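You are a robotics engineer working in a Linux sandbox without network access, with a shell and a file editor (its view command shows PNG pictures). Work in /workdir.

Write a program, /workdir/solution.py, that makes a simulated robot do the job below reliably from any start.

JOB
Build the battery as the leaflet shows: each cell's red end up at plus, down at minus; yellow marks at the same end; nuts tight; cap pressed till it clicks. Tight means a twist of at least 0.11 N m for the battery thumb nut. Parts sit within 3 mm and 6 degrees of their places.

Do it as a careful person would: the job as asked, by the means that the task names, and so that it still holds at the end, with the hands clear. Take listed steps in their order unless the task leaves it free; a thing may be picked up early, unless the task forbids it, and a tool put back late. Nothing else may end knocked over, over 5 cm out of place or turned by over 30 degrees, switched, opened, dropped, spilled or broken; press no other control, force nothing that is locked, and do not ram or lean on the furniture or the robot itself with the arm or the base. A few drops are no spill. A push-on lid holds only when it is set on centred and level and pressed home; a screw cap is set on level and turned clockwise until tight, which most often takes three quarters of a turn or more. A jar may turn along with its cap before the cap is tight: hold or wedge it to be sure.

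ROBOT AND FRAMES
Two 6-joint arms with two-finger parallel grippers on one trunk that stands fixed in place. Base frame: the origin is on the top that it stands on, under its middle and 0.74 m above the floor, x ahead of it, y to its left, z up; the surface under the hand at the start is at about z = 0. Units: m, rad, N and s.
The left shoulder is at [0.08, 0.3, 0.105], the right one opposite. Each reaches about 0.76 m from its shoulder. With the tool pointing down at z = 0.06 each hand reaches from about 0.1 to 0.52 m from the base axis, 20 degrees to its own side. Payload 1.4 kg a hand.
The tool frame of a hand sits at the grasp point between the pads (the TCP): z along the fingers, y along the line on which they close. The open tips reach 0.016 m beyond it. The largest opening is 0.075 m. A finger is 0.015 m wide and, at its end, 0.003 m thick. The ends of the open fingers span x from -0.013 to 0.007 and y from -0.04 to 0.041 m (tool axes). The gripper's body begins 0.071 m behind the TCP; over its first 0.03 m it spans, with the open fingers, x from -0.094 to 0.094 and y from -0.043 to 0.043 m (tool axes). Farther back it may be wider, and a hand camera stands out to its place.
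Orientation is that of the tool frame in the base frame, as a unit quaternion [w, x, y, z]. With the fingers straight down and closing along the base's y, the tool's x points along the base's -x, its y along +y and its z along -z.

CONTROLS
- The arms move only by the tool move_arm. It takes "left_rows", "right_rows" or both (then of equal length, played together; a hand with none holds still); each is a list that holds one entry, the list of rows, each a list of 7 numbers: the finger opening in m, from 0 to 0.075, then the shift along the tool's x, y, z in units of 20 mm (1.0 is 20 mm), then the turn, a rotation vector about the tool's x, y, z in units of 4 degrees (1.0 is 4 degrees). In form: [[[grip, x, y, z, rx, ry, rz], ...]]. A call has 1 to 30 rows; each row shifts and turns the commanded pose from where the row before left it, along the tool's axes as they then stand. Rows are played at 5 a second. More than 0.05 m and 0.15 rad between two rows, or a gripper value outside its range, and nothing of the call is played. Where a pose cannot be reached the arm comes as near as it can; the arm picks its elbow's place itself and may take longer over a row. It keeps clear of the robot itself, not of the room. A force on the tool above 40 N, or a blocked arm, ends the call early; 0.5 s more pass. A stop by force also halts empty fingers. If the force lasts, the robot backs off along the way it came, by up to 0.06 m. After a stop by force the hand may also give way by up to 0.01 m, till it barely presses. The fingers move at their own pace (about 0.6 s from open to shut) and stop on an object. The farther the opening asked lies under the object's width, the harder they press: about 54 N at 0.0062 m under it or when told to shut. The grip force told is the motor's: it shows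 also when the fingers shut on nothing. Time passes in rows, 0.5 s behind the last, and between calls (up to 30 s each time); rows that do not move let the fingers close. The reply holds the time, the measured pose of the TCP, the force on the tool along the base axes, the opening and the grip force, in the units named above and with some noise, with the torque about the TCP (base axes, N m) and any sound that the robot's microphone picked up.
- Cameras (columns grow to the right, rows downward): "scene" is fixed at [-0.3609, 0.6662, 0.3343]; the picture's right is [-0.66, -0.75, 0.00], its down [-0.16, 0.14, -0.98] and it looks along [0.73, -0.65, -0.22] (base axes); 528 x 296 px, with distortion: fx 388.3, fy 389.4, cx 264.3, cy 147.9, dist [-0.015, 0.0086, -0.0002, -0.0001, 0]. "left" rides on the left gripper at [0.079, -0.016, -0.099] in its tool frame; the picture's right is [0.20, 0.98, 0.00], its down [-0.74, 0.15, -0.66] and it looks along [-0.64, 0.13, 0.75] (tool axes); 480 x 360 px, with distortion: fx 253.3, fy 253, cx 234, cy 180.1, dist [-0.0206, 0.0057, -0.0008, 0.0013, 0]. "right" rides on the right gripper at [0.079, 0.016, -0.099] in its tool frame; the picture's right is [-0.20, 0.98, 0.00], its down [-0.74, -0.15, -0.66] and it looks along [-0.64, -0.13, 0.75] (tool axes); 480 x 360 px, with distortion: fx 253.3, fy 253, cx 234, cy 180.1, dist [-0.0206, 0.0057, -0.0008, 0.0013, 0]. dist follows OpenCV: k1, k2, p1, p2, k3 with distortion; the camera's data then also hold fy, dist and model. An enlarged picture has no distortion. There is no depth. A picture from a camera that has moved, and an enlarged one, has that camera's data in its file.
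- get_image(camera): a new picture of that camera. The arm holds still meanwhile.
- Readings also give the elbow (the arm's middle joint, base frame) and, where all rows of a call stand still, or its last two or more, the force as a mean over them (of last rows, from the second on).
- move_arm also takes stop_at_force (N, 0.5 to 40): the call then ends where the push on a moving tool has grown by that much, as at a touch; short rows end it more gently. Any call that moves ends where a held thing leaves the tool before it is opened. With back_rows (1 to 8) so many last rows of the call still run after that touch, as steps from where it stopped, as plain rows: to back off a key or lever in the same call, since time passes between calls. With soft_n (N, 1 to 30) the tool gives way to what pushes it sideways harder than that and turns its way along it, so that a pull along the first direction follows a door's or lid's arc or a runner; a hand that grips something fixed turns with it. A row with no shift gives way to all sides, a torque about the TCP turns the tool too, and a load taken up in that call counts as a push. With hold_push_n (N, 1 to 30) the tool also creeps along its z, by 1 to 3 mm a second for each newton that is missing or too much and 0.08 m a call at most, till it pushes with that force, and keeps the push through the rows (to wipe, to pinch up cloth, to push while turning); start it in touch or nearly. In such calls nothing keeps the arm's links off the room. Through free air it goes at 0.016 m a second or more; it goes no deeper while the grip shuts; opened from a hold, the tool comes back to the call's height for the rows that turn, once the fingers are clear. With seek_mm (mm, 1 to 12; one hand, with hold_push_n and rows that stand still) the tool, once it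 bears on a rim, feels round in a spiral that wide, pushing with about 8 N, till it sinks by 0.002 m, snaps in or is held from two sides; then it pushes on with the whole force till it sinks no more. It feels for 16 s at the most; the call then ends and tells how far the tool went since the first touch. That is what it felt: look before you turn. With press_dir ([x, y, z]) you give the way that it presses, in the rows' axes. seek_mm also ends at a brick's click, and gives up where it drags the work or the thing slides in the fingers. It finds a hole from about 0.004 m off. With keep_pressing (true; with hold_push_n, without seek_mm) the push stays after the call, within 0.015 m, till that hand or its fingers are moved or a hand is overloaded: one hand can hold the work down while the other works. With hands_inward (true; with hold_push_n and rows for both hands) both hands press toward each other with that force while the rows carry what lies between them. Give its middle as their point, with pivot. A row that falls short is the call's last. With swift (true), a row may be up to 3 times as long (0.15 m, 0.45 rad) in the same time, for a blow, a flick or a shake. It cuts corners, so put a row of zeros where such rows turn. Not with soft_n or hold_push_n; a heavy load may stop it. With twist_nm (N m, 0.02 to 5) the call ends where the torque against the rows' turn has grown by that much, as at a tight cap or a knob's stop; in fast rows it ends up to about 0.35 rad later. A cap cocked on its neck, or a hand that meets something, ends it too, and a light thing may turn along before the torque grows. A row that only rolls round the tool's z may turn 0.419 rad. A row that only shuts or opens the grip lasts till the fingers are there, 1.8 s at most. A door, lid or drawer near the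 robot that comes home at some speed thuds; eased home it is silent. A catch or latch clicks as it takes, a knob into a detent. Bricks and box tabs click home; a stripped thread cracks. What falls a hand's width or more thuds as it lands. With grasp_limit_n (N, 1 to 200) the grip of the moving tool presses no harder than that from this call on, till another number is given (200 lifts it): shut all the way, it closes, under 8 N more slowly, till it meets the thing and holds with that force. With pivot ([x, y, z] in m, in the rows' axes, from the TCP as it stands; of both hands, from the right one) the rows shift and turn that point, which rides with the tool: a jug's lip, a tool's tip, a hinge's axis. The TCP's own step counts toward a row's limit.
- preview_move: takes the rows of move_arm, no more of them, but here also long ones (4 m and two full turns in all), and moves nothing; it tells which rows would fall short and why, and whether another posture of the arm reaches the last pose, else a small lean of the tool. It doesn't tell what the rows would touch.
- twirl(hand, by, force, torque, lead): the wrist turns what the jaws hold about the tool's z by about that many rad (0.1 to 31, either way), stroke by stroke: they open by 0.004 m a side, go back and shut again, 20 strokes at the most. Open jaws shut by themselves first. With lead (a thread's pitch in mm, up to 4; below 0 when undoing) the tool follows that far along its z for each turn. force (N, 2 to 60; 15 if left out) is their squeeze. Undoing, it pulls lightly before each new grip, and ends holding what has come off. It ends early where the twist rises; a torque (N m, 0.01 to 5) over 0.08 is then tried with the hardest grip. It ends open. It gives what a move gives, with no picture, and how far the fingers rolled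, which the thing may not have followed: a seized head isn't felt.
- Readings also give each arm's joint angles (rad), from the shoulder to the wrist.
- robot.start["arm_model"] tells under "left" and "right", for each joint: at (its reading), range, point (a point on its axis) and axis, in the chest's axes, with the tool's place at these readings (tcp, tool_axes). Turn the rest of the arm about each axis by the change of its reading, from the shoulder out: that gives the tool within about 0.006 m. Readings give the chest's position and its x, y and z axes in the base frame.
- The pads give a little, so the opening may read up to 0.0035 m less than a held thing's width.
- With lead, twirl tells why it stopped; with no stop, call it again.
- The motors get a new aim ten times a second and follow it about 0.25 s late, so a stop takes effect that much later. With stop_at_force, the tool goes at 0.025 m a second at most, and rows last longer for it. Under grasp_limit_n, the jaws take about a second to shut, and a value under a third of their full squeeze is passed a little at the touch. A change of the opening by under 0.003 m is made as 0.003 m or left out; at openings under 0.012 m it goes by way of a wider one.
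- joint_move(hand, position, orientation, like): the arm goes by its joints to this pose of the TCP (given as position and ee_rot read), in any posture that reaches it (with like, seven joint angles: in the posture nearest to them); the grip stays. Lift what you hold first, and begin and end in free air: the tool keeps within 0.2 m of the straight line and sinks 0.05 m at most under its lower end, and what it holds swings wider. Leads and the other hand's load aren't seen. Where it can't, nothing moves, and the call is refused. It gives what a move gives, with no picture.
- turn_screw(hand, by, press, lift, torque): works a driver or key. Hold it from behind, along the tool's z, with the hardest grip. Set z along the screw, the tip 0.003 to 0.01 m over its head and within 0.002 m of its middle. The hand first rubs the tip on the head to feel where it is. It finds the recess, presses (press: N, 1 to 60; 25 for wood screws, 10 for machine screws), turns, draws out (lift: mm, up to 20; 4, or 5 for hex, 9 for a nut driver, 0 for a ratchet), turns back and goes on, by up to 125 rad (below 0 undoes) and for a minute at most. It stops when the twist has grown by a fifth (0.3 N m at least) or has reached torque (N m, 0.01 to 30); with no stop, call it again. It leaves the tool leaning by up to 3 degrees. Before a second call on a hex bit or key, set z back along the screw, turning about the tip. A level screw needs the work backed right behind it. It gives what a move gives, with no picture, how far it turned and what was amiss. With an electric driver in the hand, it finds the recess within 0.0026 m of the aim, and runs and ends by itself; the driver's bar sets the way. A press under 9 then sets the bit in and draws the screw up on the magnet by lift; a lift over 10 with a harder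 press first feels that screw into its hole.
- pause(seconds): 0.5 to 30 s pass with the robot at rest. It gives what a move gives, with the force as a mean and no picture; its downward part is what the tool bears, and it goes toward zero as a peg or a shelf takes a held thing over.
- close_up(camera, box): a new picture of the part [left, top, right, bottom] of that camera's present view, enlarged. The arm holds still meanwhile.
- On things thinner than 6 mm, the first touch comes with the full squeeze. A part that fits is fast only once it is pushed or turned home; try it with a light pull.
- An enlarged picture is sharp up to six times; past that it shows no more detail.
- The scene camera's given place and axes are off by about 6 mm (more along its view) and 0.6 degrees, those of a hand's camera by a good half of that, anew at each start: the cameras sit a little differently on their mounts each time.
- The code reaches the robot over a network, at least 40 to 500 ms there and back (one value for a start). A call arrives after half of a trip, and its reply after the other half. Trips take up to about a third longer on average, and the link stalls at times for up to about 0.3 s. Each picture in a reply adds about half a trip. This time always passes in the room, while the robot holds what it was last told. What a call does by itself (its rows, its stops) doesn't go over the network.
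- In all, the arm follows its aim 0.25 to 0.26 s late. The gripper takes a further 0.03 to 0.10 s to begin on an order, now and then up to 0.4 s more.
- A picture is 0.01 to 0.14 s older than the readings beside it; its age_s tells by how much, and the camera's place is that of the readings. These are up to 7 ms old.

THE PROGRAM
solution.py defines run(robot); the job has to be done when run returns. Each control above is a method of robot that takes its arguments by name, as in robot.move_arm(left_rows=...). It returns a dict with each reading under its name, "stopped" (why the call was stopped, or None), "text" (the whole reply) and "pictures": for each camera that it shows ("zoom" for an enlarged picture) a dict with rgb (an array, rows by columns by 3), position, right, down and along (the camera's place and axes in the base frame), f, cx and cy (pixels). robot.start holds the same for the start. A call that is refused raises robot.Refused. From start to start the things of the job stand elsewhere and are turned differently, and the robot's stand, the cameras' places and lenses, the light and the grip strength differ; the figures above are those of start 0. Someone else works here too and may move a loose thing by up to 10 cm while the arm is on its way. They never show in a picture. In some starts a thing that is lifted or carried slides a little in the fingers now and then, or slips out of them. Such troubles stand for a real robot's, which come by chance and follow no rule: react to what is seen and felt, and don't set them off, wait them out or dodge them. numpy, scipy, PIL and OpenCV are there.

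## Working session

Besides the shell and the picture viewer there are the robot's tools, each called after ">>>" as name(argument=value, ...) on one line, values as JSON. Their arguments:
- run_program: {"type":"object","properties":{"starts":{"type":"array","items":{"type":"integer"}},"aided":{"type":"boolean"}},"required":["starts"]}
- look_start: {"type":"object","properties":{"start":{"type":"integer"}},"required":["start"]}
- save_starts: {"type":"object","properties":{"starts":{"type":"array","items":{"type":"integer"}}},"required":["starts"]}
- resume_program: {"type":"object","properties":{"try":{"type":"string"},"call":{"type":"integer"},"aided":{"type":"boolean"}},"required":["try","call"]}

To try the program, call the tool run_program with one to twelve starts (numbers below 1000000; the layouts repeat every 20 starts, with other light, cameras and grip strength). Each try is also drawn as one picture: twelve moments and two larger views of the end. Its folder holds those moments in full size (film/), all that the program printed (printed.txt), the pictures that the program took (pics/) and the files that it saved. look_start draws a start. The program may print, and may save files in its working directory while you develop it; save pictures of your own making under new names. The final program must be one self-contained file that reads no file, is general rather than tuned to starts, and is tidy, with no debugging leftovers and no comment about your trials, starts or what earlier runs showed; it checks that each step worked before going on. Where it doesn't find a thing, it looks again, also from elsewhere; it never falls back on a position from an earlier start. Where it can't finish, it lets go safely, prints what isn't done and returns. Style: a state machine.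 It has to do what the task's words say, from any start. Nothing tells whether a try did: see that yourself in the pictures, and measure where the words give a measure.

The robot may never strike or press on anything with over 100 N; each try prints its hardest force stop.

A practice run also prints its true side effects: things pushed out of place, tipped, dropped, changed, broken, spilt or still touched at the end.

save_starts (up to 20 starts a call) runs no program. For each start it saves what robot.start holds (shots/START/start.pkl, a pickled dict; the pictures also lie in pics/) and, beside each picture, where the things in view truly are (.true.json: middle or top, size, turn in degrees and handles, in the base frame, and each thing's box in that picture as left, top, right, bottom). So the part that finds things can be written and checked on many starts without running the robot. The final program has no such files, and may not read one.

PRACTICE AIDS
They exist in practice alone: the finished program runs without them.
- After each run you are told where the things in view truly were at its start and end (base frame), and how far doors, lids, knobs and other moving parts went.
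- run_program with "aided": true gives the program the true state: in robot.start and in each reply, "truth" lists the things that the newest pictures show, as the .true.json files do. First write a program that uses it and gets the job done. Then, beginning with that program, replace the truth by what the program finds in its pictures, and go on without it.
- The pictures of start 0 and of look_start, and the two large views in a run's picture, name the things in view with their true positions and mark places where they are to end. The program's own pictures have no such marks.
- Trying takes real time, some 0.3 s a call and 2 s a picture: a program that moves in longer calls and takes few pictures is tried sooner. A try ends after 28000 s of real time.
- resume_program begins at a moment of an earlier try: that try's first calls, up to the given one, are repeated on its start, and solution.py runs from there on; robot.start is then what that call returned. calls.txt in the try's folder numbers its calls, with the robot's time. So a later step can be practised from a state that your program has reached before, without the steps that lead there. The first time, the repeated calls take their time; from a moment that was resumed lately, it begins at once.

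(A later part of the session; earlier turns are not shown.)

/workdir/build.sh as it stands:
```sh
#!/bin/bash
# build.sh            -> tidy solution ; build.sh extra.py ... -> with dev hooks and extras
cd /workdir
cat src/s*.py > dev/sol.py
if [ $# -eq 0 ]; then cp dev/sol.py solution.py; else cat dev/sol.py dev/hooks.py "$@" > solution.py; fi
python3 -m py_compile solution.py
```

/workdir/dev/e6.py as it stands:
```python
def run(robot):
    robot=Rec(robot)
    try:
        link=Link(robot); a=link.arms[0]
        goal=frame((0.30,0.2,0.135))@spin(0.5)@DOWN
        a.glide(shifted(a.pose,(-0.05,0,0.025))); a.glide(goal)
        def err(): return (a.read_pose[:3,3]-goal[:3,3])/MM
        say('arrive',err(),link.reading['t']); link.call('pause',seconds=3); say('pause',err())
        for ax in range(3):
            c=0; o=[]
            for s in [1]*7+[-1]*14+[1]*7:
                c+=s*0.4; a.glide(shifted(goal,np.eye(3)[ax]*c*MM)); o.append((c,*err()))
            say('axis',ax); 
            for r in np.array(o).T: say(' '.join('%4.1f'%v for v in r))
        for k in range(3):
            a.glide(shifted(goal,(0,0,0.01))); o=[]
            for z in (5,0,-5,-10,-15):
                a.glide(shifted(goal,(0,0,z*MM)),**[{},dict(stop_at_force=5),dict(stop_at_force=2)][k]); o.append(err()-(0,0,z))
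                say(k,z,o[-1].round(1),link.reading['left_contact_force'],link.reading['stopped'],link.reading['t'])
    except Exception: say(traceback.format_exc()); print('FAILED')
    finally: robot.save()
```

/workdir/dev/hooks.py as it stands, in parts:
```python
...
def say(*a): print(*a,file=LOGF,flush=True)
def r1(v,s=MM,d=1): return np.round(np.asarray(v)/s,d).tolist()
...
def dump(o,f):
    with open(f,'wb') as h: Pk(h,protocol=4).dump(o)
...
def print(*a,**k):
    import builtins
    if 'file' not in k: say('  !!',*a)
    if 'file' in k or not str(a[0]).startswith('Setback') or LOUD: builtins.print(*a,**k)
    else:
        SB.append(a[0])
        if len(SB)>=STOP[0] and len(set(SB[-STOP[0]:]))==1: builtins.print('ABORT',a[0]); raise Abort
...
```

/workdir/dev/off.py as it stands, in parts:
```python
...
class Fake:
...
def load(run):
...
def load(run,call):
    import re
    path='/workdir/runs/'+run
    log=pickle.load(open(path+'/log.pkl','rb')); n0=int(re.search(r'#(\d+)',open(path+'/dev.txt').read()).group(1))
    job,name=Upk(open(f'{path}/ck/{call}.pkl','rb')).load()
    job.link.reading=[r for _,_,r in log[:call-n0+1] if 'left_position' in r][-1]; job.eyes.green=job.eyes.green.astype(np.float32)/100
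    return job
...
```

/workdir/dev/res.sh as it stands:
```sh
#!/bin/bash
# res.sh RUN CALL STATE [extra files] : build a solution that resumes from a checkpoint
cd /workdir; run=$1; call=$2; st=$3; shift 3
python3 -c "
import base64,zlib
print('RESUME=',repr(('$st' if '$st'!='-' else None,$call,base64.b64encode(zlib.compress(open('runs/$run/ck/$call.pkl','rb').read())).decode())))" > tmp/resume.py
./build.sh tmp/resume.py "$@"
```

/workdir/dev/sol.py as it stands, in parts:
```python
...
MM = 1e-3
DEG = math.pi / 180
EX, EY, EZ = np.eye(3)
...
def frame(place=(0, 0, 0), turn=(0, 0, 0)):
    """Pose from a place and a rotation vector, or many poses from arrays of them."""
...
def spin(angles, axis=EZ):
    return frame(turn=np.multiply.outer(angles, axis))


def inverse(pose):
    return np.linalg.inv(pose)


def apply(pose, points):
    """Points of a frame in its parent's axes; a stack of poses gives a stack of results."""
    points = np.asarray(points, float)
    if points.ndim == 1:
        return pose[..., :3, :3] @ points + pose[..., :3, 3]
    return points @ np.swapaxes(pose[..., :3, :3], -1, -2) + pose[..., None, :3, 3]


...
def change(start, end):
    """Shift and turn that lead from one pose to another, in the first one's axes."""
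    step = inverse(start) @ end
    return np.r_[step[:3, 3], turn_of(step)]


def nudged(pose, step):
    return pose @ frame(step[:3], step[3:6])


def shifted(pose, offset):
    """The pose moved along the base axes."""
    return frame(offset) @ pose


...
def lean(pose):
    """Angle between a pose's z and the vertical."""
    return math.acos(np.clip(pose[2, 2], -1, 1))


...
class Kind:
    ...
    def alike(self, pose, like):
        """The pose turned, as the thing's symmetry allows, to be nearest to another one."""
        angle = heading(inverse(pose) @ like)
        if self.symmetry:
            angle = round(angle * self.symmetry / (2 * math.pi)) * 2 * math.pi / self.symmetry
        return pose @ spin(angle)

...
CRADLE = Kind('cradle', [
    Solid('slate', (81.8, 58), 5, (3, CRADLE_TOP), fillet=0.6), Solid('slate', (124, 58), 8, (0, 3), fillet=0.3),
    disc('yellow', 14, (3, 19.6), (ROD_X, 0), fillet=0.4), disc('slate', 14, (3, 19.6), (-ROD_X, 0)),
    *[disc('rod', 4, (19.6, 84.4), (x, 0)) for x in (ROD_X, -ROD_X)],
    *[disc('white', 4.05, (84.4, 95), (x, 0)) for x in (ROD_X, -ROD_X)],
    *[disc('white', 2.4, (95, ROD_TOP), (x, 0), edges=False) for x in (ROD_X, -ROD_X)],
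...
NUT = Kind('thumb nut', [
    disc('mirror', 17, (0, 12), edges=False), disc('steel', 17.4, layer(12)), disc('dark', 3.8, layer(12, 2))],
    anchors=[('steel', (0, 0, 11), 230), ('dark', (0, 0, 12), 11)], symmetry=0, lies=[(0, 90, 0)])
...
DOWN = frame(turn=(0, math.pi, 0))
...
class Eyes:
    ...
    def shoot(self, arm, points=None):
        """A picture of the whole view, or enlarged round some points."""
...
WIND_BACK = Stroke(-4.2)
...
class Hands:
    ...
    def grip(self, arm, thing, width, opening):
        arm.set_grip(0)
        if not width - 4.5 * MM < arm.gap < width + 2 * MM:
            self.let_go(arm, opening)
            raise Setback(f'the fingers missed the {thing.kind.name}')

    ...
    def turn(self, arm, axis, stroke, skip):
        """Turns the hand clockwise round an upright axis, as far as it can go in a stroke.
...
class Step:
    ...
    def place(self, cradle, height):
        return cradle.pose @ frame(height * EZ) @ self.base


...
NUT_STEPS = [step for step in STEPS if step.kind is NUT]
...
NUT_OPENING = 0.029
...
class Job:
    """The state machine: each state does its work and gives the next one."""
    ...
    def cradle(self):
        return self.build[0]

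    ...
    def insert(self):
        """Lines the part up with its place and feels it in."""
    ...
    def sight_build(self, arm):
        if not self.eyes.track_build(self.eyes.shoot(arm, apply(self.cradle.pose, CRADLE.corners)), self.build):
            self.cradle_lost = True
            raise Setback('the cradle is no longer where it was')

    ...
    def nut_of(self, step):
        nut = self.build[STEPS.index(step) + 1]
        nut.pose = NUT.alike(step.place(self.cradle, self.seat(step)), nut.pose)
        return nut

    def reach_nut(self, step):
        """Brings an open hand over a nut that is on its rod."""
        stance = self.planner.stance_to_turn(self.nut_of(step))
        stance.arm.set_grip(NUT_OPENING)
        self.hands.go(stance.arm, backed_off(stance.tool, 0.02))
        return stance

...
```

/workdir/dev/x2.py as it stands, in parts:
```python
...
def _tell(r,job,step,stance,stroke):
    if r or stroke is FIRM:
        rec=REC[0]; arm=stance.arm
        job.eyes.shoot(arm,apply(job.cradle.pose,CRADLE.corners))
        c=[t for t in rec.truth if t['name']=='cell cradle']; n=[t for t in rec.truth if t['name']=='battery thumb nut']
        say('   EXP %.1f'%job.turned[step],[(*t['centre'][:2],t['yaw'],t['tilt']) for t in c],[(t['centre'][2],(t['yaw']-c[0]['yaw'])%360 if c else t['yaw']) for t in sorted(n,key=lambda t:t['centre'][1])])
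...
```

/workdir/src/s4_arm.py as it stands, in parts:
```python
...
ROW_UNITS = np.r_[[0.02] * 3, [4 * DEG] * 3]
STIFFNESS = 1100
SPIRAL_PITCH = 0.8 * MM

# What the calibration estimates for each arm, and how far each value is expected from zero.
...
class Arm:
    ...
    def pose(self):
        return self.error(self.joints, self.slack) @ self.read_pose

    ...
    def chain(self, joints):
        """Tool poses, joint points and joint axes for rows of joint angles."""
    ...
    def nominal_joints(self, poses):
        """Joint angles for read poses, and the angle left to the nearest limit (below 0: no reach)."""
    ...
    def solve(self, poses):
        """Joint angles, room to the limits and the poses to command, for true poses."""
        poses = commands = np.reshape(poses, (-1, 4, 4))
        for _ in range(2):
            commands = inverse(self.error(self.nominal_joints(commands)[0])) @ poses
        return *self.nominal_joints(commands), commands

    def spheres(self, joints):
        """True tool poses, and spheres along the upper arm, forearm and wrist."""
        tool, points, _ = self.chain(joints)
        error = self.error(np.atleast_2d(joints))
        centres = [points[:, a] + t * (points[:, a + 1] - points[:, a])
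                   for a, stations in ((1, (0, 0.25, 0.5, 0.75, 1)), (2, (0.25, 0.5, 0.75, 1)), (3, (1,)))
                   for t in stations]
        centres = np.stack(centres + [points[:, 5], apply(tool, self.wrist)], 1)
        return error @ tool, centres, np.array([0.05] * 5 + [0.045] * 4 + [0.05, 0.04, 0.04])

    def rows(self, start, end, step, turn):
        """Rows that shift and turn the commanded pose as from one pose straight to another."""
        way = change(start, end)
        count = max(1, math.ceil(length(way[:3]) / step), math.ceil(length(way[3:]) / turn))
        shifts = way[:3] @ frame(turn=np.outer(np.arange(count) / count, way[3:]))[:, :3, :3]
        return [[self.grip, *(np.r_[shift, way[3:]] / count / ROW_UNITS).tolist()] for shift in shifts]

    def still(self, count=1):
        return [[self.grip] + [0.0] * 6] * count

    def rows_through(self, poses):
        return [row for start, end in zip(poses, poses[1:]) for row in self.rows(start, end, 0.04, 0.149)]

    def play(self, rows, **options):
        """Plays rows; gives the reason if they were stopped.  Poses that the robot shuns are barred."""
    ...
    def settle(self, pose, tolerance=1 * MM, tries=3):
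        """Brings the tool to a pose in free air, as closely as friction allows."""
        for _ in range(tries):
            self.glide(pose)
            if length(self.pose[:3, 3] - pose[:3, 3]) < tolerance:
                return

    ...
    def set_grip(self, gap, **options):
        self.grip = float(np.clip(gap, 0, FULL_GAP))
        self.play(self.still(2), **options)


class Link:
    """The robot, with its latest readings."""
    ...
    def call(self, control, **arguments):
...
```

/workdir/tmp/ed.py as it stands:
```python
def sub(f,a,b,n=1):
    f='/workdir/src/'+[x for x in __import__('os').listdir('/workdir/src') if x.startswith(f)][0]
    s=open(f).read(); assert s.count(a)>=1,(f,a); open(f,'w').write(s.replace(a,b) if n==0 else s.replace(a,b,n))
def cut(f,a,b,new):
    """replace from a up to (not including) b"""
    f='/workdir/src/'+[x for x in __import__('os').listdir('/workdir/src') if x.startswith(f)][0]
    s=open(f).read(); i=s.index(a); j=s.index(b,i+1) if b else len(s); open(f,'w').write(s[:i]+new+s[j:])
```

```bash
cd /workdir; cat > tmp/k1.py <<'E'
import sys,pickle; sys.path.insert(0,'/workdir/dev')
from off import *
np.set_printoptions(precision=2,suppress=True)
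for run in sys.argv[1:]:
    log=pickle.load(open('/workdir/runs/%s/log.pkl'%run,'rb'))
    link=Link(Fake(log[0][2])); cmd={a.side:a.read_pose for a in link.arms}; X={'left':[],'right':[]}
    for i,(n,k,r) in enumerate(log[1:]):
        if 'left_position' not in r: continue
        link.reading=r
        for a in link.arms:
            s=a.side
            if s+'_rows' not in k or cmd[s] is None: continue
            if r['stopped'] or 'hold_push_n' in k or 'out of reach' in r['text']: cmd[s]=None; continue
            for row in k[s+'_rows'][0]: cmd[s]=nudged(cmd[s],row[1:]*ROW_UNITS)
            q=a.nominal_joints(np.array([cmd[s],a.read_pose]))[0]
            tool,pts,ax=(v[0] for v in a.chain(a.joints)); J=np.c_[np.cross(ax,tool[:3,3]-pts),ax]
            X[s].append(np.r_[q[0]-q[1],-J@np.r_[r[s+'_contact_force'],r[s+'_torque']]])
    for s in X:
        x=np.array(X[s]); d=np.diff(x,axis=0)
        if len(x)<30: continue
        print(run,s,len(x)); print('  dq mean',x[:,:6].mean(0)/DEG,'sd',x[:,:6].std(0)/DEG); print('  tau mean',x[:,6:].mean(0),'sd',x[:,6:].std(0))
        k=(d[:,:6]*d[:,6:]).sum(0)/(d[:,:6]**2).sum(0); print('  kp',k,(d[:,6:]**2).sum(0)/(d[:,:6]*d[:,6:]).sum(0),'res',(d[:,6:]-k*d[:,:6]).std(0)/1.41)
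E
python3 tmp/k1.py 022_start0 022_start3
```

```text
022_start0 left 571
  dq mean [-0.06  0.16 -0.18 -0.06  0.08 -0.14] sd [0.18 0.55 0.49 0.36 0.46 0.28]
  tau mean [-0.01  0.06  0.13  0.05  0.   -0.  ] sd [0.25 0.68 0.92 0.51 0.13 0.08]
  kp [ 3.93 48.11 59.73  2.5   6.5   2.96] [3262.12  168.62  370.01 5069.09  102.51  239.87] res [0.23 0.35 0.68 0.46 0.11 0.08]
022_start0 right 115
  dq mean [-0.15  0.1  -0.02  0.01 -0.04 -0.2 ] sd [0.23 0.31 0.41 0.34 0.29 0.27]
  tau mean [ 0.08 -0.03 -0.13 -0.1  -0.02 -0.01] sd [0.27 0.38 0.83 0.57 0.14 0.1 ]
  kp [ 3.63 16.84 36.42 14.36  7.87  6.35] [1912.41  364.34  818.8  1401.35  176.01   92.53] res [0.28 0.35 0.81 0.56 0.14 0.09]
022_start3 left 405
  dq mean [-0.3   0.   -0.24  0.01 -0.06 -0.19] sd [0.31 0.29 0.32 0.4  0.31 0.33]
  tau mean [ 0.01 -0.02  0.03  0.03  0.   -0.01] sd [0.27 0.34 0.76 0.47 0.14 0.1 ]
  kp [ 4.78 11.5  61.42 -4.8   0.8   0.96] [ 1490.7    780.7    573.7  -2542.49  2201.32   858.66] res [0.23 0.31 0.69 0.46 0.12 0.1 ]
022_start3 right 76
  dq mean [ 0.01  0.03 -0.33  0.09 -0.17  0.21] sd [0.26 0.3  0.48 0.46 0.42 0.33]
  tau mean [ 0.04 -0.04 -0.16 -0.11 -0.03  0.02] sd [0.32 0.48 0.91 0.57 0.15 0.12]
  kp [ 4.39 35.18 33.65  9.68  4.2   5.28] [1116.25  345.54  734.77 1064.76  456.72  119.54] res [0.28 0.42 0.82 0.53 0.16 0.13]
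```

```bash
cd /workdir; cat > dev/x3.py <<'E'
EXPLOG=[]
def _exp(job):
    rec=REC[0]; step=NUT_STEPS[0]; stance=job.reach_nut(step); arm=stance.arm; hold=inverse(stance.tool)@stance.place.pose
    def tool(h): return shifted(NUT.alike(job.nut_of(step).pose, arm.pose @ hold) @ inverse(hold), h*EZ)
    def truth():
        job.eyes.shoot(arm,apply(job.cradle.pose,CRADLE.corners))
        c=[t for t in rec.truth if t['name']=='cell cradle']; n=[t for t in rec.truth if t['name']=='battery thumb nut']
        return [(*t['centre'][:2],t['yaw'],t['tilt']) for t in c],[(t['yaw']-c[0]['yaw'])%360 if c else t['yaw'] for t in sorted(n,key=lambda t:t['centre'][1])]
    arm.settle(tool(14*MM),2.5*MM); job.hands.turn(arm,job.nut_of(step).middle,WIND_BACK,job.build); job.sight_build(arm)
    arm.settle(tool(7*MM),2*MM,2); arm.settle(tool(0),.8*MM)
    def note(tag,cmd):
        r=job.link.reading; q=arm.nominal_joints(np.array([cmd,arm.read_pose]))[0]; W=np.r_[r['left_contact_force'],r['left_torque']]
        t,p,ax=(v[0] for v in arm.chain(arm.joints)); J=np.c_[np.cross(ax,t[:3,3]-p),ax]
        EXPLOG.append((tag,q,W,J)); say('  ',tag,'d',r1(change(p0,arm.read_pose)[:3]),r1(change(p0,arm.read_pose)[3:],DEG),'dq',r1(q[0]-q[1],DEG),'W',W.tolist(),'tau',r1(-J@W,1,2))
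    p0=cmd=arm.read_pose; note('open',cmd)
    job.hands.grip(arm,job.nut_of(step),stance.width,NUT_OPENING); note('grip',cmd)
    def go(new,tag):
        nonlocal cmd
        arm.play(arm.rows(cmd,new,.004,.03)+arm.still(4)); cmd=new; note(tag,cmd)
    for k in range(4): go(shifted(cmd,-.006*EZ),'push')
    say(truth())
    for k in range(8):
        go(cmd@spin(.02),'turn')
        if k%2: say(truth())
    pickle.dump(EXPLOG,open('exp.pkl','wb'))
    raise Abort
Job.tighten=_exp
E
dev/res.sh 030_start0 1262 tighten dev/x3.py
```

```text
(no output)
```

>>> resume_program(try="030_start0", call=1262, aided=true)

```text
start 0: the program ran to its end; ended at 1851 s after 25 calls; force stops 0; side effects: pack nut is still touched; picture: runs/031_start0/film.png
truly, at the start (base frame, m): round cell middle [0.218, 0.432, 0.039], turned 145.0 degrees; round cell middle [0.281, 0.441, 0.039], turned -111.0 degrees; round cell middle [0.256, 0.359, 0.039], turned -85.0 degrees; round cell middle [0.316, 0.364, 0.039], turned -85.0 degrees; round cell middle [0.275, 0.324, 0.039], turned 21.0 degrees; round cell middle [0.369, 0.241, 0.035], turned -107.0 degrees; link bar middle [0.122, -0.119, 0.005], turned -138.0 degrees; link bar middle [0.183, -0.02, 0.005], turned -99.0 degrees; top holder middle [0.272, -0.08, 0.011], turned -90.0 degrees; terminal block middle [0.322, -0.178, 0.015], turned -90.0 degrees; battery cover middle [0.362, -0.08, 0.009], turned -90.0 degrees; battery thumb nut middle [0.38, -0.178, 0.01], turned -90.0 degrees; battery thumb nut middle [0.38, -0.226, 0.01], turned -90.0 degrees; dust cap middle [0.216, -0.063, 0.011], turned 70.0 degrees; cell tray middle [0.278, 0.361, 0.01], turned -85.0 degrees; battery kit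 tray middle [0.304, -0.13, 0.005], turned -90.0 degrees
truly, at the end (base frame, m): cell cradle middle [0.328, 0.103, 0.048], turned -95.0 degrees; round cell middle [0.342, 0.127, 0.039], turned 41.0 degrees; top holder middle [0.328, 0.104, 0.074], turned -95.0 degrees; terminal block middle [0.326, 0.082, 0.088], turned -95.0 degrees; battery cover middle [0.327, 0.104, 0.086], turned -95.0 degrees; battery thumb nut middle [0.323, 0.052, 0.097], turned 131.0 degrees; battery thumb nut middle [0.332, 0.155, 0.096], turned 86.0 degrees; dust cap middle [0.216, -0.067, 0.011], turned 71.0 degrees; battery kit tray middle [0.305, -0.133, 0.005], turned -89.0 degrees; battery leaflet middle [0.563, 0.082, 0.133], turned -84.0 degrees; cell tray middle [0.278, 0.361, 0.01], turned -85.0 degrees
0 setbacks
```

```bash
cd /workdir; sed 's/, /,/g' runs/031_start0/dev.txt | cut -c1-200
```

```text
tighten #1262 t1822 r112 
   #1267 refit cradle 0.80 n351 [0.4,-1.7,-1.1] [0.1,-0.0,-1.4] 
   open d [0.0,-0.0,0.0] [0.0,-0.0,-0.0] dq [0.0,0.0,0.0,0.0,0.0,0.0] W [1.8,-1.5,1.5,0.02,0.03,-0.04] tau [0.02,0.46,0.96,0.57,0.07,-0.06]
   grip d [0.3,-0.6,-0.2] [0.4,0.0,-0.0] dq [-0.1,0.2,-0.3,0.4,-0.1,-0.1] W [1.6,-1.2,0.6,0.1,0.1,-0.03] tau [0.06,0.05,0.52,0.36,-0.0,-0.05]
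   push d [-0.3,-0.6,0.0] [0.5,0.1,-0.2] dq [0.0,0.4,0.8,-0.7,-0.1,-0.1] W [4.0,-2.5,5.3,0.24,0.21,-0.02] tau [0.33,1.47,2.34,0.96,0.06,-0.18]
   push d [0.2,0.1,0.3] [1.0,0.6,-0.2] dq [0.0,1.2,1.0,-1.1,0.2,-0.1] W [2.3,-1.5,7.5,0.22,0.24,0.0] tau [0.18,2.23,2.48,0.56,0.22,-0.13]
   push d [0.2,0.1,0.7] [1.5,1.0,-0.3] dq [0.1,1.9,1.3,-1.4,0.4,-0.1] W [1.3,0.6,8.6,0.29,0.31,-0.03] tau [0.46,2.52,2.2,0.03,0.09,-0.04]
   push d [0.3,0.4,1.1] [1.7,1.3,-0.3] dq [0.2,2.4,1.9,-2.2,0.6,-0.0] W [3.3,-0.6,11.8,0.31,0.41,-0.03] tau [0.64,3.51,3.62,0.6,0.21,-0.15]
([(0.327,0.105,-93.0,0)],[230.0,180.0])
   turn d [0.3,0.4,1.1] [1.8,1.2,0.1] dq [0.1,2.6,1.7,-2.1,0.5,-0.9] W [2.0,0.7,11.2,0.32,0.4,0.04] tau [0.73,3.32,2.99,0.15,0.13,-0.15]
   turn d [0.2,0.2,1.3] [1.6,1.5,0.6] dq [0.3,2.5,1.6,-2.1,0.8,-1.4] W [-1.5,1.8,9.0,0.24,0.35,0.13] tau [0.23,2.67,1.57,-0.67,0.3,-0.07]
([(0.327,0.105,-93.0,0)],[230.0,180.0])
   turn d [0.2,0.2,1.5] [1.7,2.0,1.8] dq [0.5,2.7,1.2,-1.7,1.3,-1.1] W [-0.6,2.9,9.4,0.19,0.36,0.1] tau [0.71,2.83,1.73,-0.61,0.14,-0.08]
   turn d [0.4,0.5,1.4] [1.8,2.0,2.7] dq [0.4,2.9,1.0,-1.5,1.3,-1.5] W [-0.6,2.3,8.9,0.24,0.36,0.08] tau [0.53,2.62,1.64,-0.58,0.16,-0.06]
([(0.327,0.104,-94.0,0)],[229.0,181.0])
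   turn d [0.4,0.7,1.4] [2.0,2.2,4.1] dq [0.5,3.1,0.7,-1.2,1.4,-1.2] W [-0.8,1.8,9.1,0.26,0.39,0.13] tau [0.4,2.65,1.69,-0.58,0.26,-0.11]
   turn d [0.6,0.4,1.5] [1.8,2.3,5.4] dq [0.6,2.9,1.0,-1.4,1.7,-0.9] W [0.0,1.8,8.8,0.21,0.37,0.14] tau [0.61,2.59,1.8,-0.4,0.2,-0.15]
([(0.328,0.104,-94.0,0)],[226.0,180.0])
   turn d [0.8,0.7,1.5] [1.9,2.3,6.2] dq [0.5,3.1,0.7,-1.2,1.6,-1.3] W [-0.7,1.9,9.4,0.24,0.38,0.09] tau [0.41,2.78,1.79,-0.56,0.27,-0.07]
   turn d [1.2,0.4,1.5] [1.8,2.3,6.9] dq [0.5,3.0,0.9,-1.4,1.6,-1.7] W [-0.5,2.1,8.5,0.24,0.43,0.19] tau [0.62,2.43,1.5,-0.62,0.21,-0.17]
([(0.328,0.103,-95.0,1)],[226.0,181.0])
end #1287 r134
```

```bash
cd /workdir; python3 - <<'E'
s=open('dev/x3.py').read()
i=s.index("    for k in range(4): go(shifted"); j=s.index("    pickle.dump")
s=s[:i]+'''    K=np.array([80,80,80,10,10,10.]); q0=arm.joints; t,p,ax=(v[0] for v in arm.chain(q0)); J=np.c_[np.cross(ax,t[:3,3]-p),ax]
    base=cmd@inverse(t)
    for F in (7,14,21,28): go(base@arm.chain(q0+J@np.r_[0,0,-F,0,0,0]/K)[0][0],'push')
    say(truth()); q=q0+J@np.r_[0,0,-F,0,0,0]/K
    for k in range(12):
        q[5]-=.05
        go(base@arm.chain(q)[0][0],'turn')
        if k%2: say(truth())
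'''+s[j:]
s=s.replace(",'tau',r1(-J@W,1,2)","")
open('dev/x3.py','w').write(s)
E
dev/res.sh 030_start0 1262 tighten dev/x3.py
```

```text
(no output)
```

>>> resume_program(try="030_start0", call=1262, aided=true)

```text
start 0: the program ran to its end; ended at 1864 s after 31 calls; force stops 0; side effects: pack nut is still touched; picture: runs/032_start0/film.png
truly, at the start (base frame, m): round cell middle [0.218, 0.432, 0.039], turned 145.0 degrees; round cell middle [0.281, 0.441, 0.039], turned -111.0 degrees; round cell middle [0.256, 0.359, 0.039], turned -85.0 degrees; round cell middle [0.316, 0.364, 0.039], turned -85.0 degrees; round cell middle [0.275, 0.324, 0.039], turned 21.0 degrees; round cell middle [0.369, 0.241, 0.035], turned -107.0 degrees; link bar middle [0.122, -0.119, 0.005], turned -138.0 degrees; link bar middle [0.183, -0.02, 0.005], turned -99.0 degrees; top holder middle [0.272, -0.08, 0.011], turned -90.0 degrees; terminal block middle [0.322, -0.178, 0.015], turned -90.0 degrees; battery cover middle [0.362, -0.08, 0.009], turned -90.0 degrees; battery thumb nut middle [0.38, -0.178, 0.01], turned -90.0 degrees; battery thumb nut middle [0.38, -0.226, 0.01], turned -90.0 degrees; dust cap middle [0.216, -0.063, 0.011], turned 70.0 degrees; cell tray middle [0.278, 0.361, 0.01], turned -85.0 degrees; battery kit tray middle [0.304, -0.13, 0.005], turned -90.0 degrees
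truly, at the end (base frame, m): cell cradle middle [0.324, 0.105, 0.049], turned -95.0 degrees; round cell middle [0.339, 0.129, 0.04], turned 42.0 degrees; top holder middle [0.324, 0.106, 0.075], turned -95.0 degrees; terminal block middle [0.321, 0.084, 0.088], turned -95.0 degrees; battery cover middle [0.323, 0.106, 0.086], turned -95.0 degrees; battery thumb nut middle [0.319, 0.054, 0.097], turned 110.0 degrees; battery thumb nut middle [0.327, 0.157, 0.097], turned 87.0 degrees; dust cap middle [0.216, -0.067, 0.011], turned 71.0 degrees; battery kit tray middle [0.305, -0.133, 0.005], turned -89.0 degrees; battery leaflet middle [0.563, 0.082, 0.133], turned -84.0 degrees; cell tray middle [0.278, 0.361, 0.01], turned -85.0 degrees
0 setbacks
```

```bash
cd /workdir; sed 's/, /,/g' runs/032_start0/dev.txt | cut -c1-200
```

```text
tighten #1262 t1822 r0 
   #1267 refit cradle 0.80 n355 [0.7,-1.6,-1.0] [-0.0,-0.0,-1.3] 
   open d [0.0,0.0,-0.0] [0.0,0.0,-0.0] dq [0.0,0.0,0.0,0.0,0.0,0.0] W [3.0,-2.9,2.2,0.01,0.04,-0.01]
   grip d [0.1,-0.3,0.0] [0.2,0.1,-0.0] dq [0.0,0.1,-0.2,0.3,0.1,0.0] W [1.6,-1.5,0.5,0.09,0.11,-0.02]
   push d [-0.8,0.4,1.1] [-0.0,-0.2,0.0] dq [0.0,1.8,1.1,1.3,1.4,-0.0] W [0.1,0.0,5.9,0.04,0.18,-0.03]
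   push d [-1.9,1.0,2.4] [-0.4,-0.3,0.0] dq [0.2,3.3,2.5,2.3,2.9,0.0] W [-1.3,0.2,12.4,0.07,0.09,0.05]
   push d [-1.5,2.0,3.4] [-0.5,-0.3,0.2] dq [0.0,5.1,3.6,3.5,4.4,-0.1] W [0.0,0.4,19.3,0.1,0.16,0.0]
   push d [-3.1,3.7,7.7] [-1.3,-0.7,0.0] dq [0.2,6.3,4.7,4.5,5.9,-0.2] W [1.4,-0.9,23.9,0.07,0.13,-0.01]
([(0.327,0.105,-93.0,0)],[230.0,180.0])
   turn d [-2.2,4.3,8.9] [-1.3,-0.9,1.1] dq [-0.0,6.1,4.7,4.6,5.8,-2.2] W [0.3,-0.1,22.9,0.05,0.13,0.23]
   turn d [-1.5,4.9,7.2] [-0.8,-0.2,4.0] dq [0.1,6.4,4.6,5.1,6.1,-1.9] W [2.2,-1.1,24.4,0.03,0.33,0.12]
([(0.327,0.105,-93.0,0)],[227.0,181.0])
   turn d [-1.4,5.1,7.0] [-0.4,-0.1,6.7] dq [0.2,6.4,4.7,5.5,6.1,-2.0] W [2.4,-2.3,24.5,0.05,0.32,0.1]
   turn d [-1.4,5.2,7.9] [-0.3,-0.2,9.3] dq [0.2,6.0,4.9,5.7,6.0,-2.3] W [1.8,-1.1,22.5,0.1,0.34,0.16]
([(0.327,0.105,-93.0,0)],[222.0,180.0])
   turn d [-1.4,5.6,7.4] [0.1,0.0,12.1] dq [0.3,6.0,5.1,6.0,6.1,-2.2] W [1.6,-1.3,23.7,0.11,0.32,0.14]
   turn d [-1.1,6.1,6.1] [0.6,0.1,14.4] dq [0.2,6.3,5.0,6.3,6.0,-2.9] W [3.1,-2.2,23.7,0.16,0.27,0.2]
([(0.327,0.105,-94.0,0)],[219.0,181.0])
   turn d [-1.3,6.5,7.1] [0.8,0.4,17.5] dq [0.4,6.0,5.1,6.7,6.3,-2.5] W [2.4,-1.5,23.0,0.19,0.29,0.17]
   turn d [-1.1,7.2,6.4] [1.4,0.5,20.1] dq [0.3,6.2,4.9,7.2,6.2,-2.8] W [3.0,-2.5,24.3,0.13,0.3,0.14]
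([(0.326,0.105,-94.0,1)],[214.0,181.0])
   turn d [-1.1,8.1,6.3] [1.5,0.5,23.0] dq [0.3,6.1,5.1,7.3,6.3,-2.7] W [3.1,-3.0,23.0,0.15,0.25,0.14]
   turn d [-0.9,9.0,5.9] [2.1,0.8,25.8] dq [0.3,6.3,4.9,7.9,6.5,-2.8] W [4.2,-3.0,24.1,0.16,0.25,0.13]
([(0.325,0.105,-94.0,1)],[208.0,181.0])
   turn d [-0.9,10.1,6.1] [2.1,0.7,28.5] dq [0.2,6.1,5.2,7.8,6.5,-3.1] W [3.3,-2.5,23.5,0.1,0.22,0.16]
   turn d [-0.8,11.1,5.6] [2.4,0.9,30.8] dq [0.2,6.2,5.1,8.1,6.6,-3.7] W [3.1,-4.0,23.7,0.08,0.22,0.22]
([(0.324,0.105,-95.0,2)],[205.0,182.0])
end #1293 r33
```

```bash
cd /workdir; sed -n 231,287p src/s2_shapes.py; cat tmp/g1.py
```

```text
TRAY_FLOOR = 4 * MM


class Thing:
    def __init__(self, kind, pose):
        self.kind, self.pose = kind, pose

    @property
    def middle(self):
        return apply(self.pose, self.kind.middle)

    def distance(self, points):
        local = apply(inverse(self.pose), points)
        return np.min([solid.distance(local) for solid in self.kind.bulk], axis=0)

    def overlaps(self, other):
        core = (self.kind.hull + self.kind.middle) / 2
        return other.distance(apply(self.pose, core)).min() < 0


# A finger by height: the tool's z, its back and front edge in x, and its thickness.
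FINGER = np.array([(16, -6, 7, 3), (7, -13, 7, 4.6), (-13, -32, 7, 7), (-33, -55, 7, 13),
                   (-55, -100, 7, 21)]) * MM
TIP_Z = FINGER[0, 0]
FULL_GAP = 0.075


def hand_hulls(gap):
    """The fingers and the gripper's body, as they hide things from the hand's camera."""
    hulls = []
    for hand in (1, -1):
        levels = [[(x, hand * (gap / 2 + y), z) for x in (back, front) for y in (0, thickness)]
                  for z, back, front, thickness in FINGER]
        hulls += [Hull(np.vstack(levels[i:j]), 0.7 * MM) for i, j in ((0, 3), (2, 5))]
    body = [(x, y, z) for x in (-0.105, 0.008) for y in (-0.065, 0.065) for z in (-0.054, -0.095)]
    return hulls + [Hull(np.array(body), 2 * MM)]


def hand_spheres(gap):
    """Spheres (x, y, z, radius) that fill the hand and its camera."""
    spheres = []
    for z in np.r_[14.5:0:-3.5, -2:-20:-5, -24:-55:-9] * MM:
        back, front, thickness = (np.interp(-z, -FINGER[:, 0], FINGER[:, k]) for k in (1, 2, 3))
        radius = thickness / 2
        for x in np.linspace(back + radius, front - radius, 2 + int((front - back) / (1.5 * thickness))):
            spheres += [(x, hand * (gap / 2 + radius), z, radius) for hand in (1, -1)]
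    spheres += [(x, y, z, 0.011) for x in np.linspace(-0.096, -0.002, 7)
                for y in np.linspace(-0.038, 0.038, 6) for z in (-0.066, -0.088)]
    spheres += [(x, y, -0.111, 0.02) for x, y in ((0.082, 0.014), (0.082, -0.014), (0.045, 0), (0.01, 0))]
    return np.array(spheres)


# The room that the robot keeps free round its hand when it nears itself, as spheres.
HAND_BULK = np.array([(-0.002, 0, -0.005, 0.025), (-0.025, 0, -0.065, 0.088), (-0.075, 0, -0.075, 0.04),
                      (0.08, 0, -0.11, 0.035), (0.025, 0, -0.115, 0.03)])


import sys; sys.path.insert(0,'/workdir/dev')
from off import *
import json
def layout(n):
    T={}
    for f in glob.glob(f'/workdir/shots/{n}/**/*.true.json',recursive=True):
        d=json.load(open(f))
        for t in (d if isinstance(d,list) else d.get('things',d.get('truth'))): T[t['name'],tuple(np.round(t['centre'],3))]=t
    link=Link(Fake(pickle.load(open(f'/workdir/shots/{n}/start.pkl','rb')))); room=Room(link.arms); eyes=Eyes(link,room); room.doubt=.005
    for t in T.values():
        if t['name'] not in TN: continue
        k=TN[t['name']]; R=spin(t['yaw']*DEG)
        if t.get('tilt',0)>60: R=R@frame(turn=(0,math.pi/2,0))
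        room.things.append(Thing(k,frame(t['centre'])@R@frame(-k.middle)))
    if not room.of_kind(CRADLE): room.things.append(Thing(CRADLE,frame((.3,.12,0))))
    stand=frame((.53,-.03,0),(0,0,45*DEG)) if n in(16,18) else frame((.55,.1,0))
    room.screens=[Thing(LEAFLET, stand @ frame(-LEAFLET_DEPTH / 2 * EX, -LEAFLET_SLOPE * EY))]
    eyes.green=np.ones(FLOOR_GRID.shape[:2],np.float32)
    return link,room,eyes
if __name__=='__main__':
  print({k.name:len(g.poses) for k,g in GRIPS.items()})
  for n in map(int,sys.argv[1:]):
    link,room,eyes=layout(n); P=Planner(room,eyes); C=room.of_kind(CRADLE)[0].pose; s=f'{n}: '
    def go(t,pose,offs):
        global s
        t0=time.time()
        try: w=P.plan(t,Place(C@pose,0,offs,8*DEG,(2*MM,))); s+=' '.join('%s%.0f'%(x.arm.side[0],180-lean(x.tool)/DEG) for x in w)
        except Setback: s+='NONE'
        s+=' (%.1f)|'%(time.time()-t0); t.pose=C@pose
    cells=room.of_kind(CELL)
    for t,p in zip(cells,POCKETS):
        go(t,frame(np.r_[p,17 if is_plus(p) else 87]*MM,(0 if is_plus(p) else math.pi,0,0)),[.02*EZ,.025*EZ+C[:3,1]*np.sign(p[1])*.02]); t.pose=shifted(t.pose,-.014*EZ)
    for k,p in ((HOLDER,(0,0,66)),(BAR,(-12.5,12.5,78)),(BAR,(-12.5,-12.5,78)),(BLOCK,(22,0,72)),(COVER,(0,0,80)),(NUT,(52,0,90)),(NUT,(-52,0,90)),(CAP,(22,0,90))):
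        ts=[t for t in room.of_kind(k) if t.pose[2,3]<.03]
        if ts: s+=k.name.split()[-1]+' '; go(ts[0],frame(np.array(p)*MM),[((102-p[2]) if k in(HOLDER,COVER,NUT) else 12)*MM*EZ])
    print(s,flush=True)
```

```bash
cd /workdir; python3 - <<'E'
import sys; sys.path.insert(0,'tmp')
from ed import *
sub('s4',"STIFFNESS = 1100\n","STIFFNESS = 1100\nJOINT_STIFFNESS = np.array([80, 80, 80, 10, 10, 10])\n")
sub('s4',"""    def spheres(self, joints):""","""    def pushing(self, joints, push):
        \"\"\"The poses to command so that the soft joints stay at their angles and the tool pushes straight down.\"\"\"
        tool, points, axes = self.chain(joints)
        levers = np.cross(axes, tool[:, None, :3, 3] - points)[..., 2]
        return self.chain(joints - np.reshape(push, (-1, 1)) * levers / JOINT_STIFFNESS)[0]

    def spheres(self, joints):""")
E
cat > dev/x3.py <<'E'
def _exp(job):
    rec=REC[0]; step=NUT_STEPS[WHICH]; stance=job.reach_nut(step); arm=stance.arm; hold=inverse(stance.tool)@stance.place.pose
    def tool(h): return shifted(NUT.alike(job.nut_of(step).pose, arm.pose @ hold) @ inverse(hold), h*EZ)
    def truth():
        job.eyes.shoot(arm,apply(job.cradle.pose,CRADLE.corners))
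        c=[t for t in rec.truth if t['name']=='cell cradle']; n=[t for t in rec.truth if t['name']=='battery thumb nut']
        return [(*t['centre'][:2],t['yaw'],t['tilt']) for t in c],[(t['centre'][2],(t['yaw']-c[0]['yaw'])%360 if c else t['yaw']) for t in sorted(n,key=lambda t:t['centre'][1])]
    for number in range(STROKES):
        arm.settle(tool(14*MM),2.5*MM); job.hands.turn(arm,job.nut_of(step).middle,WIND_BACK,job.build); job.sight_build(arm)
        arm.settle(tool(7*MM),2*MM,2); arm.settle(tool(0),.8*MM)
        job.hands.grip(arm,job.nut_of(step),stance.width,NUT_OPENING)
        axis=apply(arm.pose,hold[:3,3]); start=arm.pose; angles=np.arange(0,3.61,.1)
        joints=arm.solve(frame(axis)@spin(-angles)@frame(-axis)@start)[0]
        arm.play(arm.rows_through(arm.pushing(joints[[0]*5],np.linspace(0,PUSH,5))))
        c=arm.pushing(joints,PUSH); out=[]; y0=truth()
        for k in range(0,36,3):
            st=arm.play(arm.rows_through(c[k:k+4])); r=job.link.reading
            out.append(r['left_torque'][2])
            if st or 'crack' in r['text']: say(st,r['text'][-200:]); raise Abort
            if k%6==3:
                y=truth(); say('    ',out[-2:],r['left_contact_force'],r1(arm.pose[:3,3]-start[:3,3]),r1(lean(arm.pose@DOWN),DEG),y)
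                if y[0] and y0[0] and abs(y[0][0][2]-y0[0][0][2])>12: raise Abort
        arm.play(arm.rows_through(arm.pushing(joints[[-1]*5],np.linspace(PUSH,0,5))))
        arm.set_grip(NUT_OPENING); job.turned[step]+=3.6; say('stroke',job.turned[step])
    raise Abort
Job.tighten=_exp; WHICH=0; STROKES=6; PUSH=20
E
dev/res.sh 030_start0 1144 tighten dev/x3.py
```

```text
(no output)
```

>>> resume_program(try="030_start0", call=1144, aided=true)

```text
start 0: the program ran to its end; ended at 1770 s after 119 calls; force stops 0; side effects: pack cover is still touched; pack nut is still touched; picture: runs/033_start0/film.png
truly, at the start (base frame, m): round cell middle [0.218, 0.432, 0.039], turned 145.0 degrees; round cell middle [0.281, 0.441, 0.039], turned -111.0 degrees; round cell middle [0.256, 0.359, 0.039], turned -85.0 degrees; round cell middle [0.316, 0.364, 0.039], turned -85.0 degrees; round cell middle [0.275, 0.324, 0.039], turned 21.0 degrees; round cell middle [0.369, 0.241, 0.035], turned -107.0 degrees; link bar middle [0.122, -0.119, 0.005], turned -138.0 degrees; link bar middle [0.183, -0.02, 0.005], turned -99.0 degrees; top holder middle [0.272, -0.08, 0.011], turned -90.0 degrees; terminal block middle [0.322, -0.178, 0.015], turned -90.0 degrees; battery cover middle [0.362, -0.08, 0.009], turned -90.0 degrees; battery thumb nut middle [0.38, -0.178, 0.01], turned -90.0 degrees; battery thumb nut middle [0.38, -0.226, 0.01], turned -90.0 degrees; dust cap middle [0.216, -0.063, 0.011], turned 70.0 degrees; cell tray middle [0.278, 0.361, 0.01], turned -85.0 degrees; battery kit tray middle [0.304, -0.13, 0.005], turned -90.0 degrees
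truly, at the end (base frame, m): cell cradle middle [0.328, 0.12, 0.049], turned -95.0 degrees; round cell middle [0.318, 0.146, 0.04], turned -119.0 degrees; round cell middle [0.342, 0.144, 0.04], turned 42.0 degrees; top holder middle [0.328, 0.12, 0.074], turned -95.0 degrees; terminal block middle [0.326, 0.098, 0.088], turned -95.0 degrees; battery cover middle [0.328, 0.12, 0.086], turned -95.0 degrees; battery thumb nut middle [0.324, 0.067, 0.096], turned 9.0 degrees; battery thumb nut middle [0.332, 0.171, 0.097], turned 83.0 degrees; dust cap middle [0.216, -0.067, 0.011], turned 71.0 degrees; battery kit tray middle [0.305, -0.133, 0.005], turned -89.0 degrees; battery leaflet middle [0.563, 0.082, 0.133], turned -84.0 degrees; cell tray middle [0.278, 0.361, 0.01], turned -85.0 degrees
0 setbacks
```

```bash
cd /workdir; sed 's/, /,/g' runs/033_start0/dev.txt | cut -c1-200
```

```text
tighten #1144 t1644 r0 
   #1149 refit cradle 0.81 n327 [-0.1,2.2,-0.2] [0.0,0.1,-0.3] 
     [0.08,0.12] [-3.0,1.0,17.0] [0.4,1.0,-3.5] 0.3 ([(0.311,0.113,-75.0,0)],[(0.098,75.0),(0.096,174.0)])
     [0.11,0.1] [-0.7,1.8,17.4] [1.0,-0.9,-4.0] 0.4 ([(0.311,0.113,-75.0,0)],[(0.098,40.0),(0.096,174.0)])
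     [0.07,0.13] [2.9,-2.6,19.6] [1.1,-2.1,-3.9] 0.5 ([(0.311,0.113,-75.0,0)],[(0.097,5.0),(0.096,174.0)])
     [0.08,0.06] [2.2,-1.0,19.3] [-0.4,-3.4,-4.1] 0.9 ([(0.311,0.113,-75.0,0)],[(0.097,330.0),(0.096,174.0)])
     [0.06,0.07] [1.2,-2.4,19.0] [-1.2,-3.2,-4.3] 1.3 ([(0.311,0.113,-75.0,0)],[(0.097,296.0),(0.096,174.0)])
     [0.13,0.15] [0.8,0.4,17.5] [-3.4,-3.0,-4.5] 1.6 ([(0.311,0.113,-75.0,0)],[(0.097,261.0),(0.096,174.0)])
stroke 28.58522429424673
   #1180 refit cradle 0.81 n322 [0.5,0.2,-0.4] [0.1,-0.3,-0.6] wide
     [0.11,0.08] [-0.9,1.4,16.2] [0.9,0.5,-3.2] 0.5 ([(0.311,0.113,-75.0,0)],[(0.097,228.0),(0.096,174.0)])
     [0.0,0.13] [-1.5,1.0,17.5] [1.6,-1.1,-3.6] 0.5 ([(0.311,0.113,-75.0,0)],[(0.097,194.0),(0.096,174.0)])
     [0.1,0.07] [-2.1,3.4,15.3] [1.0,-2.8,-3.8] 1.0 ([(0.311,0.113,-75.0,0)],[(0.097,161.0),(0.096,174.0)])
     [0.18,0.1] [0.3,-1.7,18.5] [0.4,-3.5,-3.8] 1.3 ([(0.311,0.113,-75.0,0)],[(0.097,127.0),(0.096,175.0)])
     [0.06,0.15] [-0.9,-1.0,18.9] [-1.4,-3.9,-4.1] 1.7 ([(0.311,0.113,-75.0,0)],[(0.097,93.0),(0.096,175.0)])
     [0.14,0.11] [1.8,-1.9,20.4] [-2.4,-2.4,-4.0] 1.8 ([(0.311,0.113,-75.0,0)],[(0.097,61.0),(0.096,175.0)])
stroke 32.18522429424673
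   #1209 refit cradle 0.82 n324 [-0.2,-0.2,-0.3] [0.1,-0.4,-0.2] wide
     [0.08,0.15] [-2.5,0.2,17.1] [0.6,1.3,-3.1] 0.4 ([(0.311,0.113,-75.0,0)],[(0.097,27.0),(0.096,175.0)])
     [0.07,0.17] [-1.3,0.1,19.1] [0.7,-0.3,-3.4] 0.4 ([(0.311,0.113,-75.0,0)],[(0.097,353.0),(0.096,176.0)])
     [0.14,0.16] [-2.1,1.6,17.1] [0.5,-1.5,-3.6] 0.9 ([(0.311,0.113,-75.0,0)],[(0.097,318.0),(0.096,176.0)])
     [0.15,0.21] [-0.6,2.4,17.6] [-0.6,-2.6,-4.1] 1.3 ([(0.311,0.113,-75.0,0)],[(0.097,283.0),(0.096,175.0)])
     [0.28,0.27] [0.9,-2.4,20.7] [-1.3,-2.7,-3.9] 1.6 ([(0.311,0.113,-75.0,0)],[(0.097,250.0),(0.096,176.0)])
     [0.25,0.35] [-1.9,2.2,17.5] [-3.4,-2.0,-4.0] 1.6 ([(0.311,0.113,-75.0,0)],[(0.096,215.0),(0.096,177.0)])
stroke 35.78522429424673
   #1239 refit cradle 0.82 n321 [-0.2,0.4,-0.2] [0.3,-0.1,-0.3] wide
     [0.11,0.21] [-3.3,2.6,16.2] [0.4,0.9,-3.2] 0.9 ([(0.311,0.113,-76.0,0)],[(0.096,183.0),(0.096,177.0)])
     [0.26,0.28] [-2.2,1.6,16.5] [0.8,-0.5,-3.6] 0.4 ([(0.311,0.113,-76.0,0)],[(0.096,151.0),(0.096,177.0)])
     [0.27,0.17] [-1.4,0.3,15.0] [0.7,-0.9,-5.9] 0.8 ([(0.311,0.113,-76.0,0)],[(0.096,138.0),(0.096,178.0)])
     [0.24,0.29] [2.0,-0.9,18.0] [-0.3,-2.5,-6.0] 1.1 ([(0.311,0.113,-76.0,0)],[(0.096,108.0),(0.096,178.0)])
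     [0.46,0.23] [1.1,-1.3,16.8] [-1.2,-1.1,-7.9] 1.6 ([(0.311,0.113,-76.0,0)],[(0.096,104.0),(0.096,178.0)])
     [0.43,0.27] [0.1,0.4,15.9] [-0.9,3.8,-7.7] 2.0 ([(0.328,0.12,-95.0,1)],[(0.096,104.0),(0.097,178.0)])
end #1263 r135
```

```bash
cd /workdir; python3 - <<'E'
s=open('dev/x3.py').read()
s=s.replace("WHICH=0; STROKES=6","WHICH=1; STROKES=7")
s=s.replace("""            if k%6==3:
                y=truth(); say('    ',out[-2:],r['left_contact_force'],r1(arm.pose[:3,3]-start[:3,3]),r1(lean(arm.pose@DOWN),DEG),y)
                if y[0] and y0[0] and abs(y[0][0][2]-y0[0][0][2])>12: raise Abort
""","""            if out[-1]>.17 or k==33:
                y=truth(); say('    ',k,out[-3:],r1(arm.pose[2,3]-start[2,3]),y[0][0][2:],y[1])
                if y[0] and y0[0] and abs(y[0][0][2]-y0[0][0][2])>6 or arm.pose[2,3]-start[2,3]<-.0065:
                    arm.play(arm.rows_through(arm.pushing(joints[[k+3]*5],np.linspace(PUSH,0,5)))); arm.set_grip(NUT_OPENING)
                    for _ in range(4): say('wait',truth()[1]); job.link.call('pause',seconds=30)
                    raise Abort
""")
open('dev/x3.py','w').write(s)
E
dev/res.sh 024_start0 1084 tighten dev/x3.py
```

```text
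(no output)
```

>>> resume_program(try="024_start0", call=1084, aided=true)

```text
start 0: the program ran to its end; ended at 1787 s after 136 calls; force stops 0; side effects: none; picture: runs/034_start0/film.png
truly, at the start (base frame, m): round cell middle [0.218, 0.432, 0.039], turned 145.0 degrees; round cell middle [0.281, 0.441, 0.039], turned -111.0 degrees; round cell middle [0.256, 0.359, 0.039], turned -85.0 degrees; round cell middle [0.316, 0.364, 0.039], turned -85.0 degrees; round cell middle [0.275, 0.324, 0.039], turned 21.0 degrees; round cell middle [0.369, 0.241, 0.035], turned -107.0 degrees; link bar middle [0.122, -0.119, 0.005], turned -138.0 degrees; link bar middle [0.183, -0.02, 0.005], turned -99.0 degrees; top holder middle [0.272, -0.08, 0.011], turned -90.0 degrees; terminal block middle [0.322, -0.178, 0.015], turned -90.0 degrees; battery cover middle [0.362, -0.08, 0.009], turned -90.0 degrees; battery thumb nut middle [0.38, -0.178, 0.01], turned -90.0 degrees; battery thumb nut middle [0.38, -0.226, 0.01], turned -90.0 degrees; dust cap middle [0.216, -0.063, 0.011], turned 70.0 degrees; cell tray middle [0.278, 0.361, 0.01], turned -85.0 degrees; battery kit tray middle [0.304, -0.13, 0.005], turned -90.0 degrees
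truly, at the end (base frame, m): cell cradle middle [0.3, 0.109, 0.048], turned -85.0 degrees; round cell middle [0.315, 0.086, 0.039], turned -35.0 degrees; round cell middle [0.31, 0.136, 0.039], turned 52.0 degrees; round cell middle [0.313, 0.111, 0.039], turned -135.0 degrees; top holder middle [0.3, 0.11, 0.074], turned -84.0 degrees; terminal block middle [0.302, 0.088, 0.088], turned -84.0 degrees; battery cover middle [0.3, 0.11, 0.086], turned -84.0 degrees; battery thumb nut middle [0.305, 0.058, 0.098], turned 27.0 degrees; battery thumb nut middle [0.295, 0.161, 0.096], turned 52.0 degrees; dust cap middle [0.216, -0.067, 0.011], turned 71.0 degrees; cell tray middle [0.278, 0.361, 0.01], turned -85.0 degrees; battery leaflet middle [0.563, 0.082, 0.133], turned -84.0 degrees; battery kit tray middle [0.305, -0.133, 0.005], turned -89.0 degrees
0 setbacks
```

```bash
cd /workdir; sed 's/, /,/g' runs/034_start0/dev.txt | grep -v "refit\|pause" | cut -c1-200
```

```text
tighten #1084 t1507 r0 
     24 [0.1,0.08,0.18] -3.2 (-69.0,0) [(0.098,111.0),(0.098,225.0)]
     33 [0.11,0.04,0.1] -3.2 (-69.0,0) [(0.098,111.0),(0.097,173.0)]
stroke 28.58947176894334
     33 [0.09,0.1,-0.02] -3.3 (-69.0,0) [(0.098,111.0),(0.097,325.0)]
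stroke 32.18947176894334
     33 [0.1,0.06,0.02] -3.8 (-69.0,0) [(0.098,111.0),(0.097,133.0)]
stroke 35.78947176894334
     33 [0.1,0.11,0.09] -3.4 (-69.0,0) [(0.098,111.0),(0.096,285.0)]
stroke 39.389471768943345
     15 [0.15,0.14,0.23] -2.8 (-69.0,0) [(0.098,112.0),(0.096,189.0)]
     18 [0.14,0.23,0.25] -3.1 (-69.0,0) [(0.098,112.0),(0.096,172.0)]
     21 [0.23,0.25,0.33] -3.3 (-69.0,0) [(0.098,112.0),(0.096,156.0)]
     24 [0.25,0.33,0.41] -3.0 (-69.0,0) [(0.098,111.0),(0.096,140.0)]
     27 [0.33,0.41,0.2] -3.1 (-83.0,0) [(0.098,111.0),(0.096,136.0)]
wait [(0.098,112.0),(0.096,137.0)]
wait [(0.098,112.0),(0.096,137.0)]
wait [(0.098,112.0),(0.096,137.0)]
wait [(0.098,112.0),(0.096,137.0)]
end #1220 r175
```

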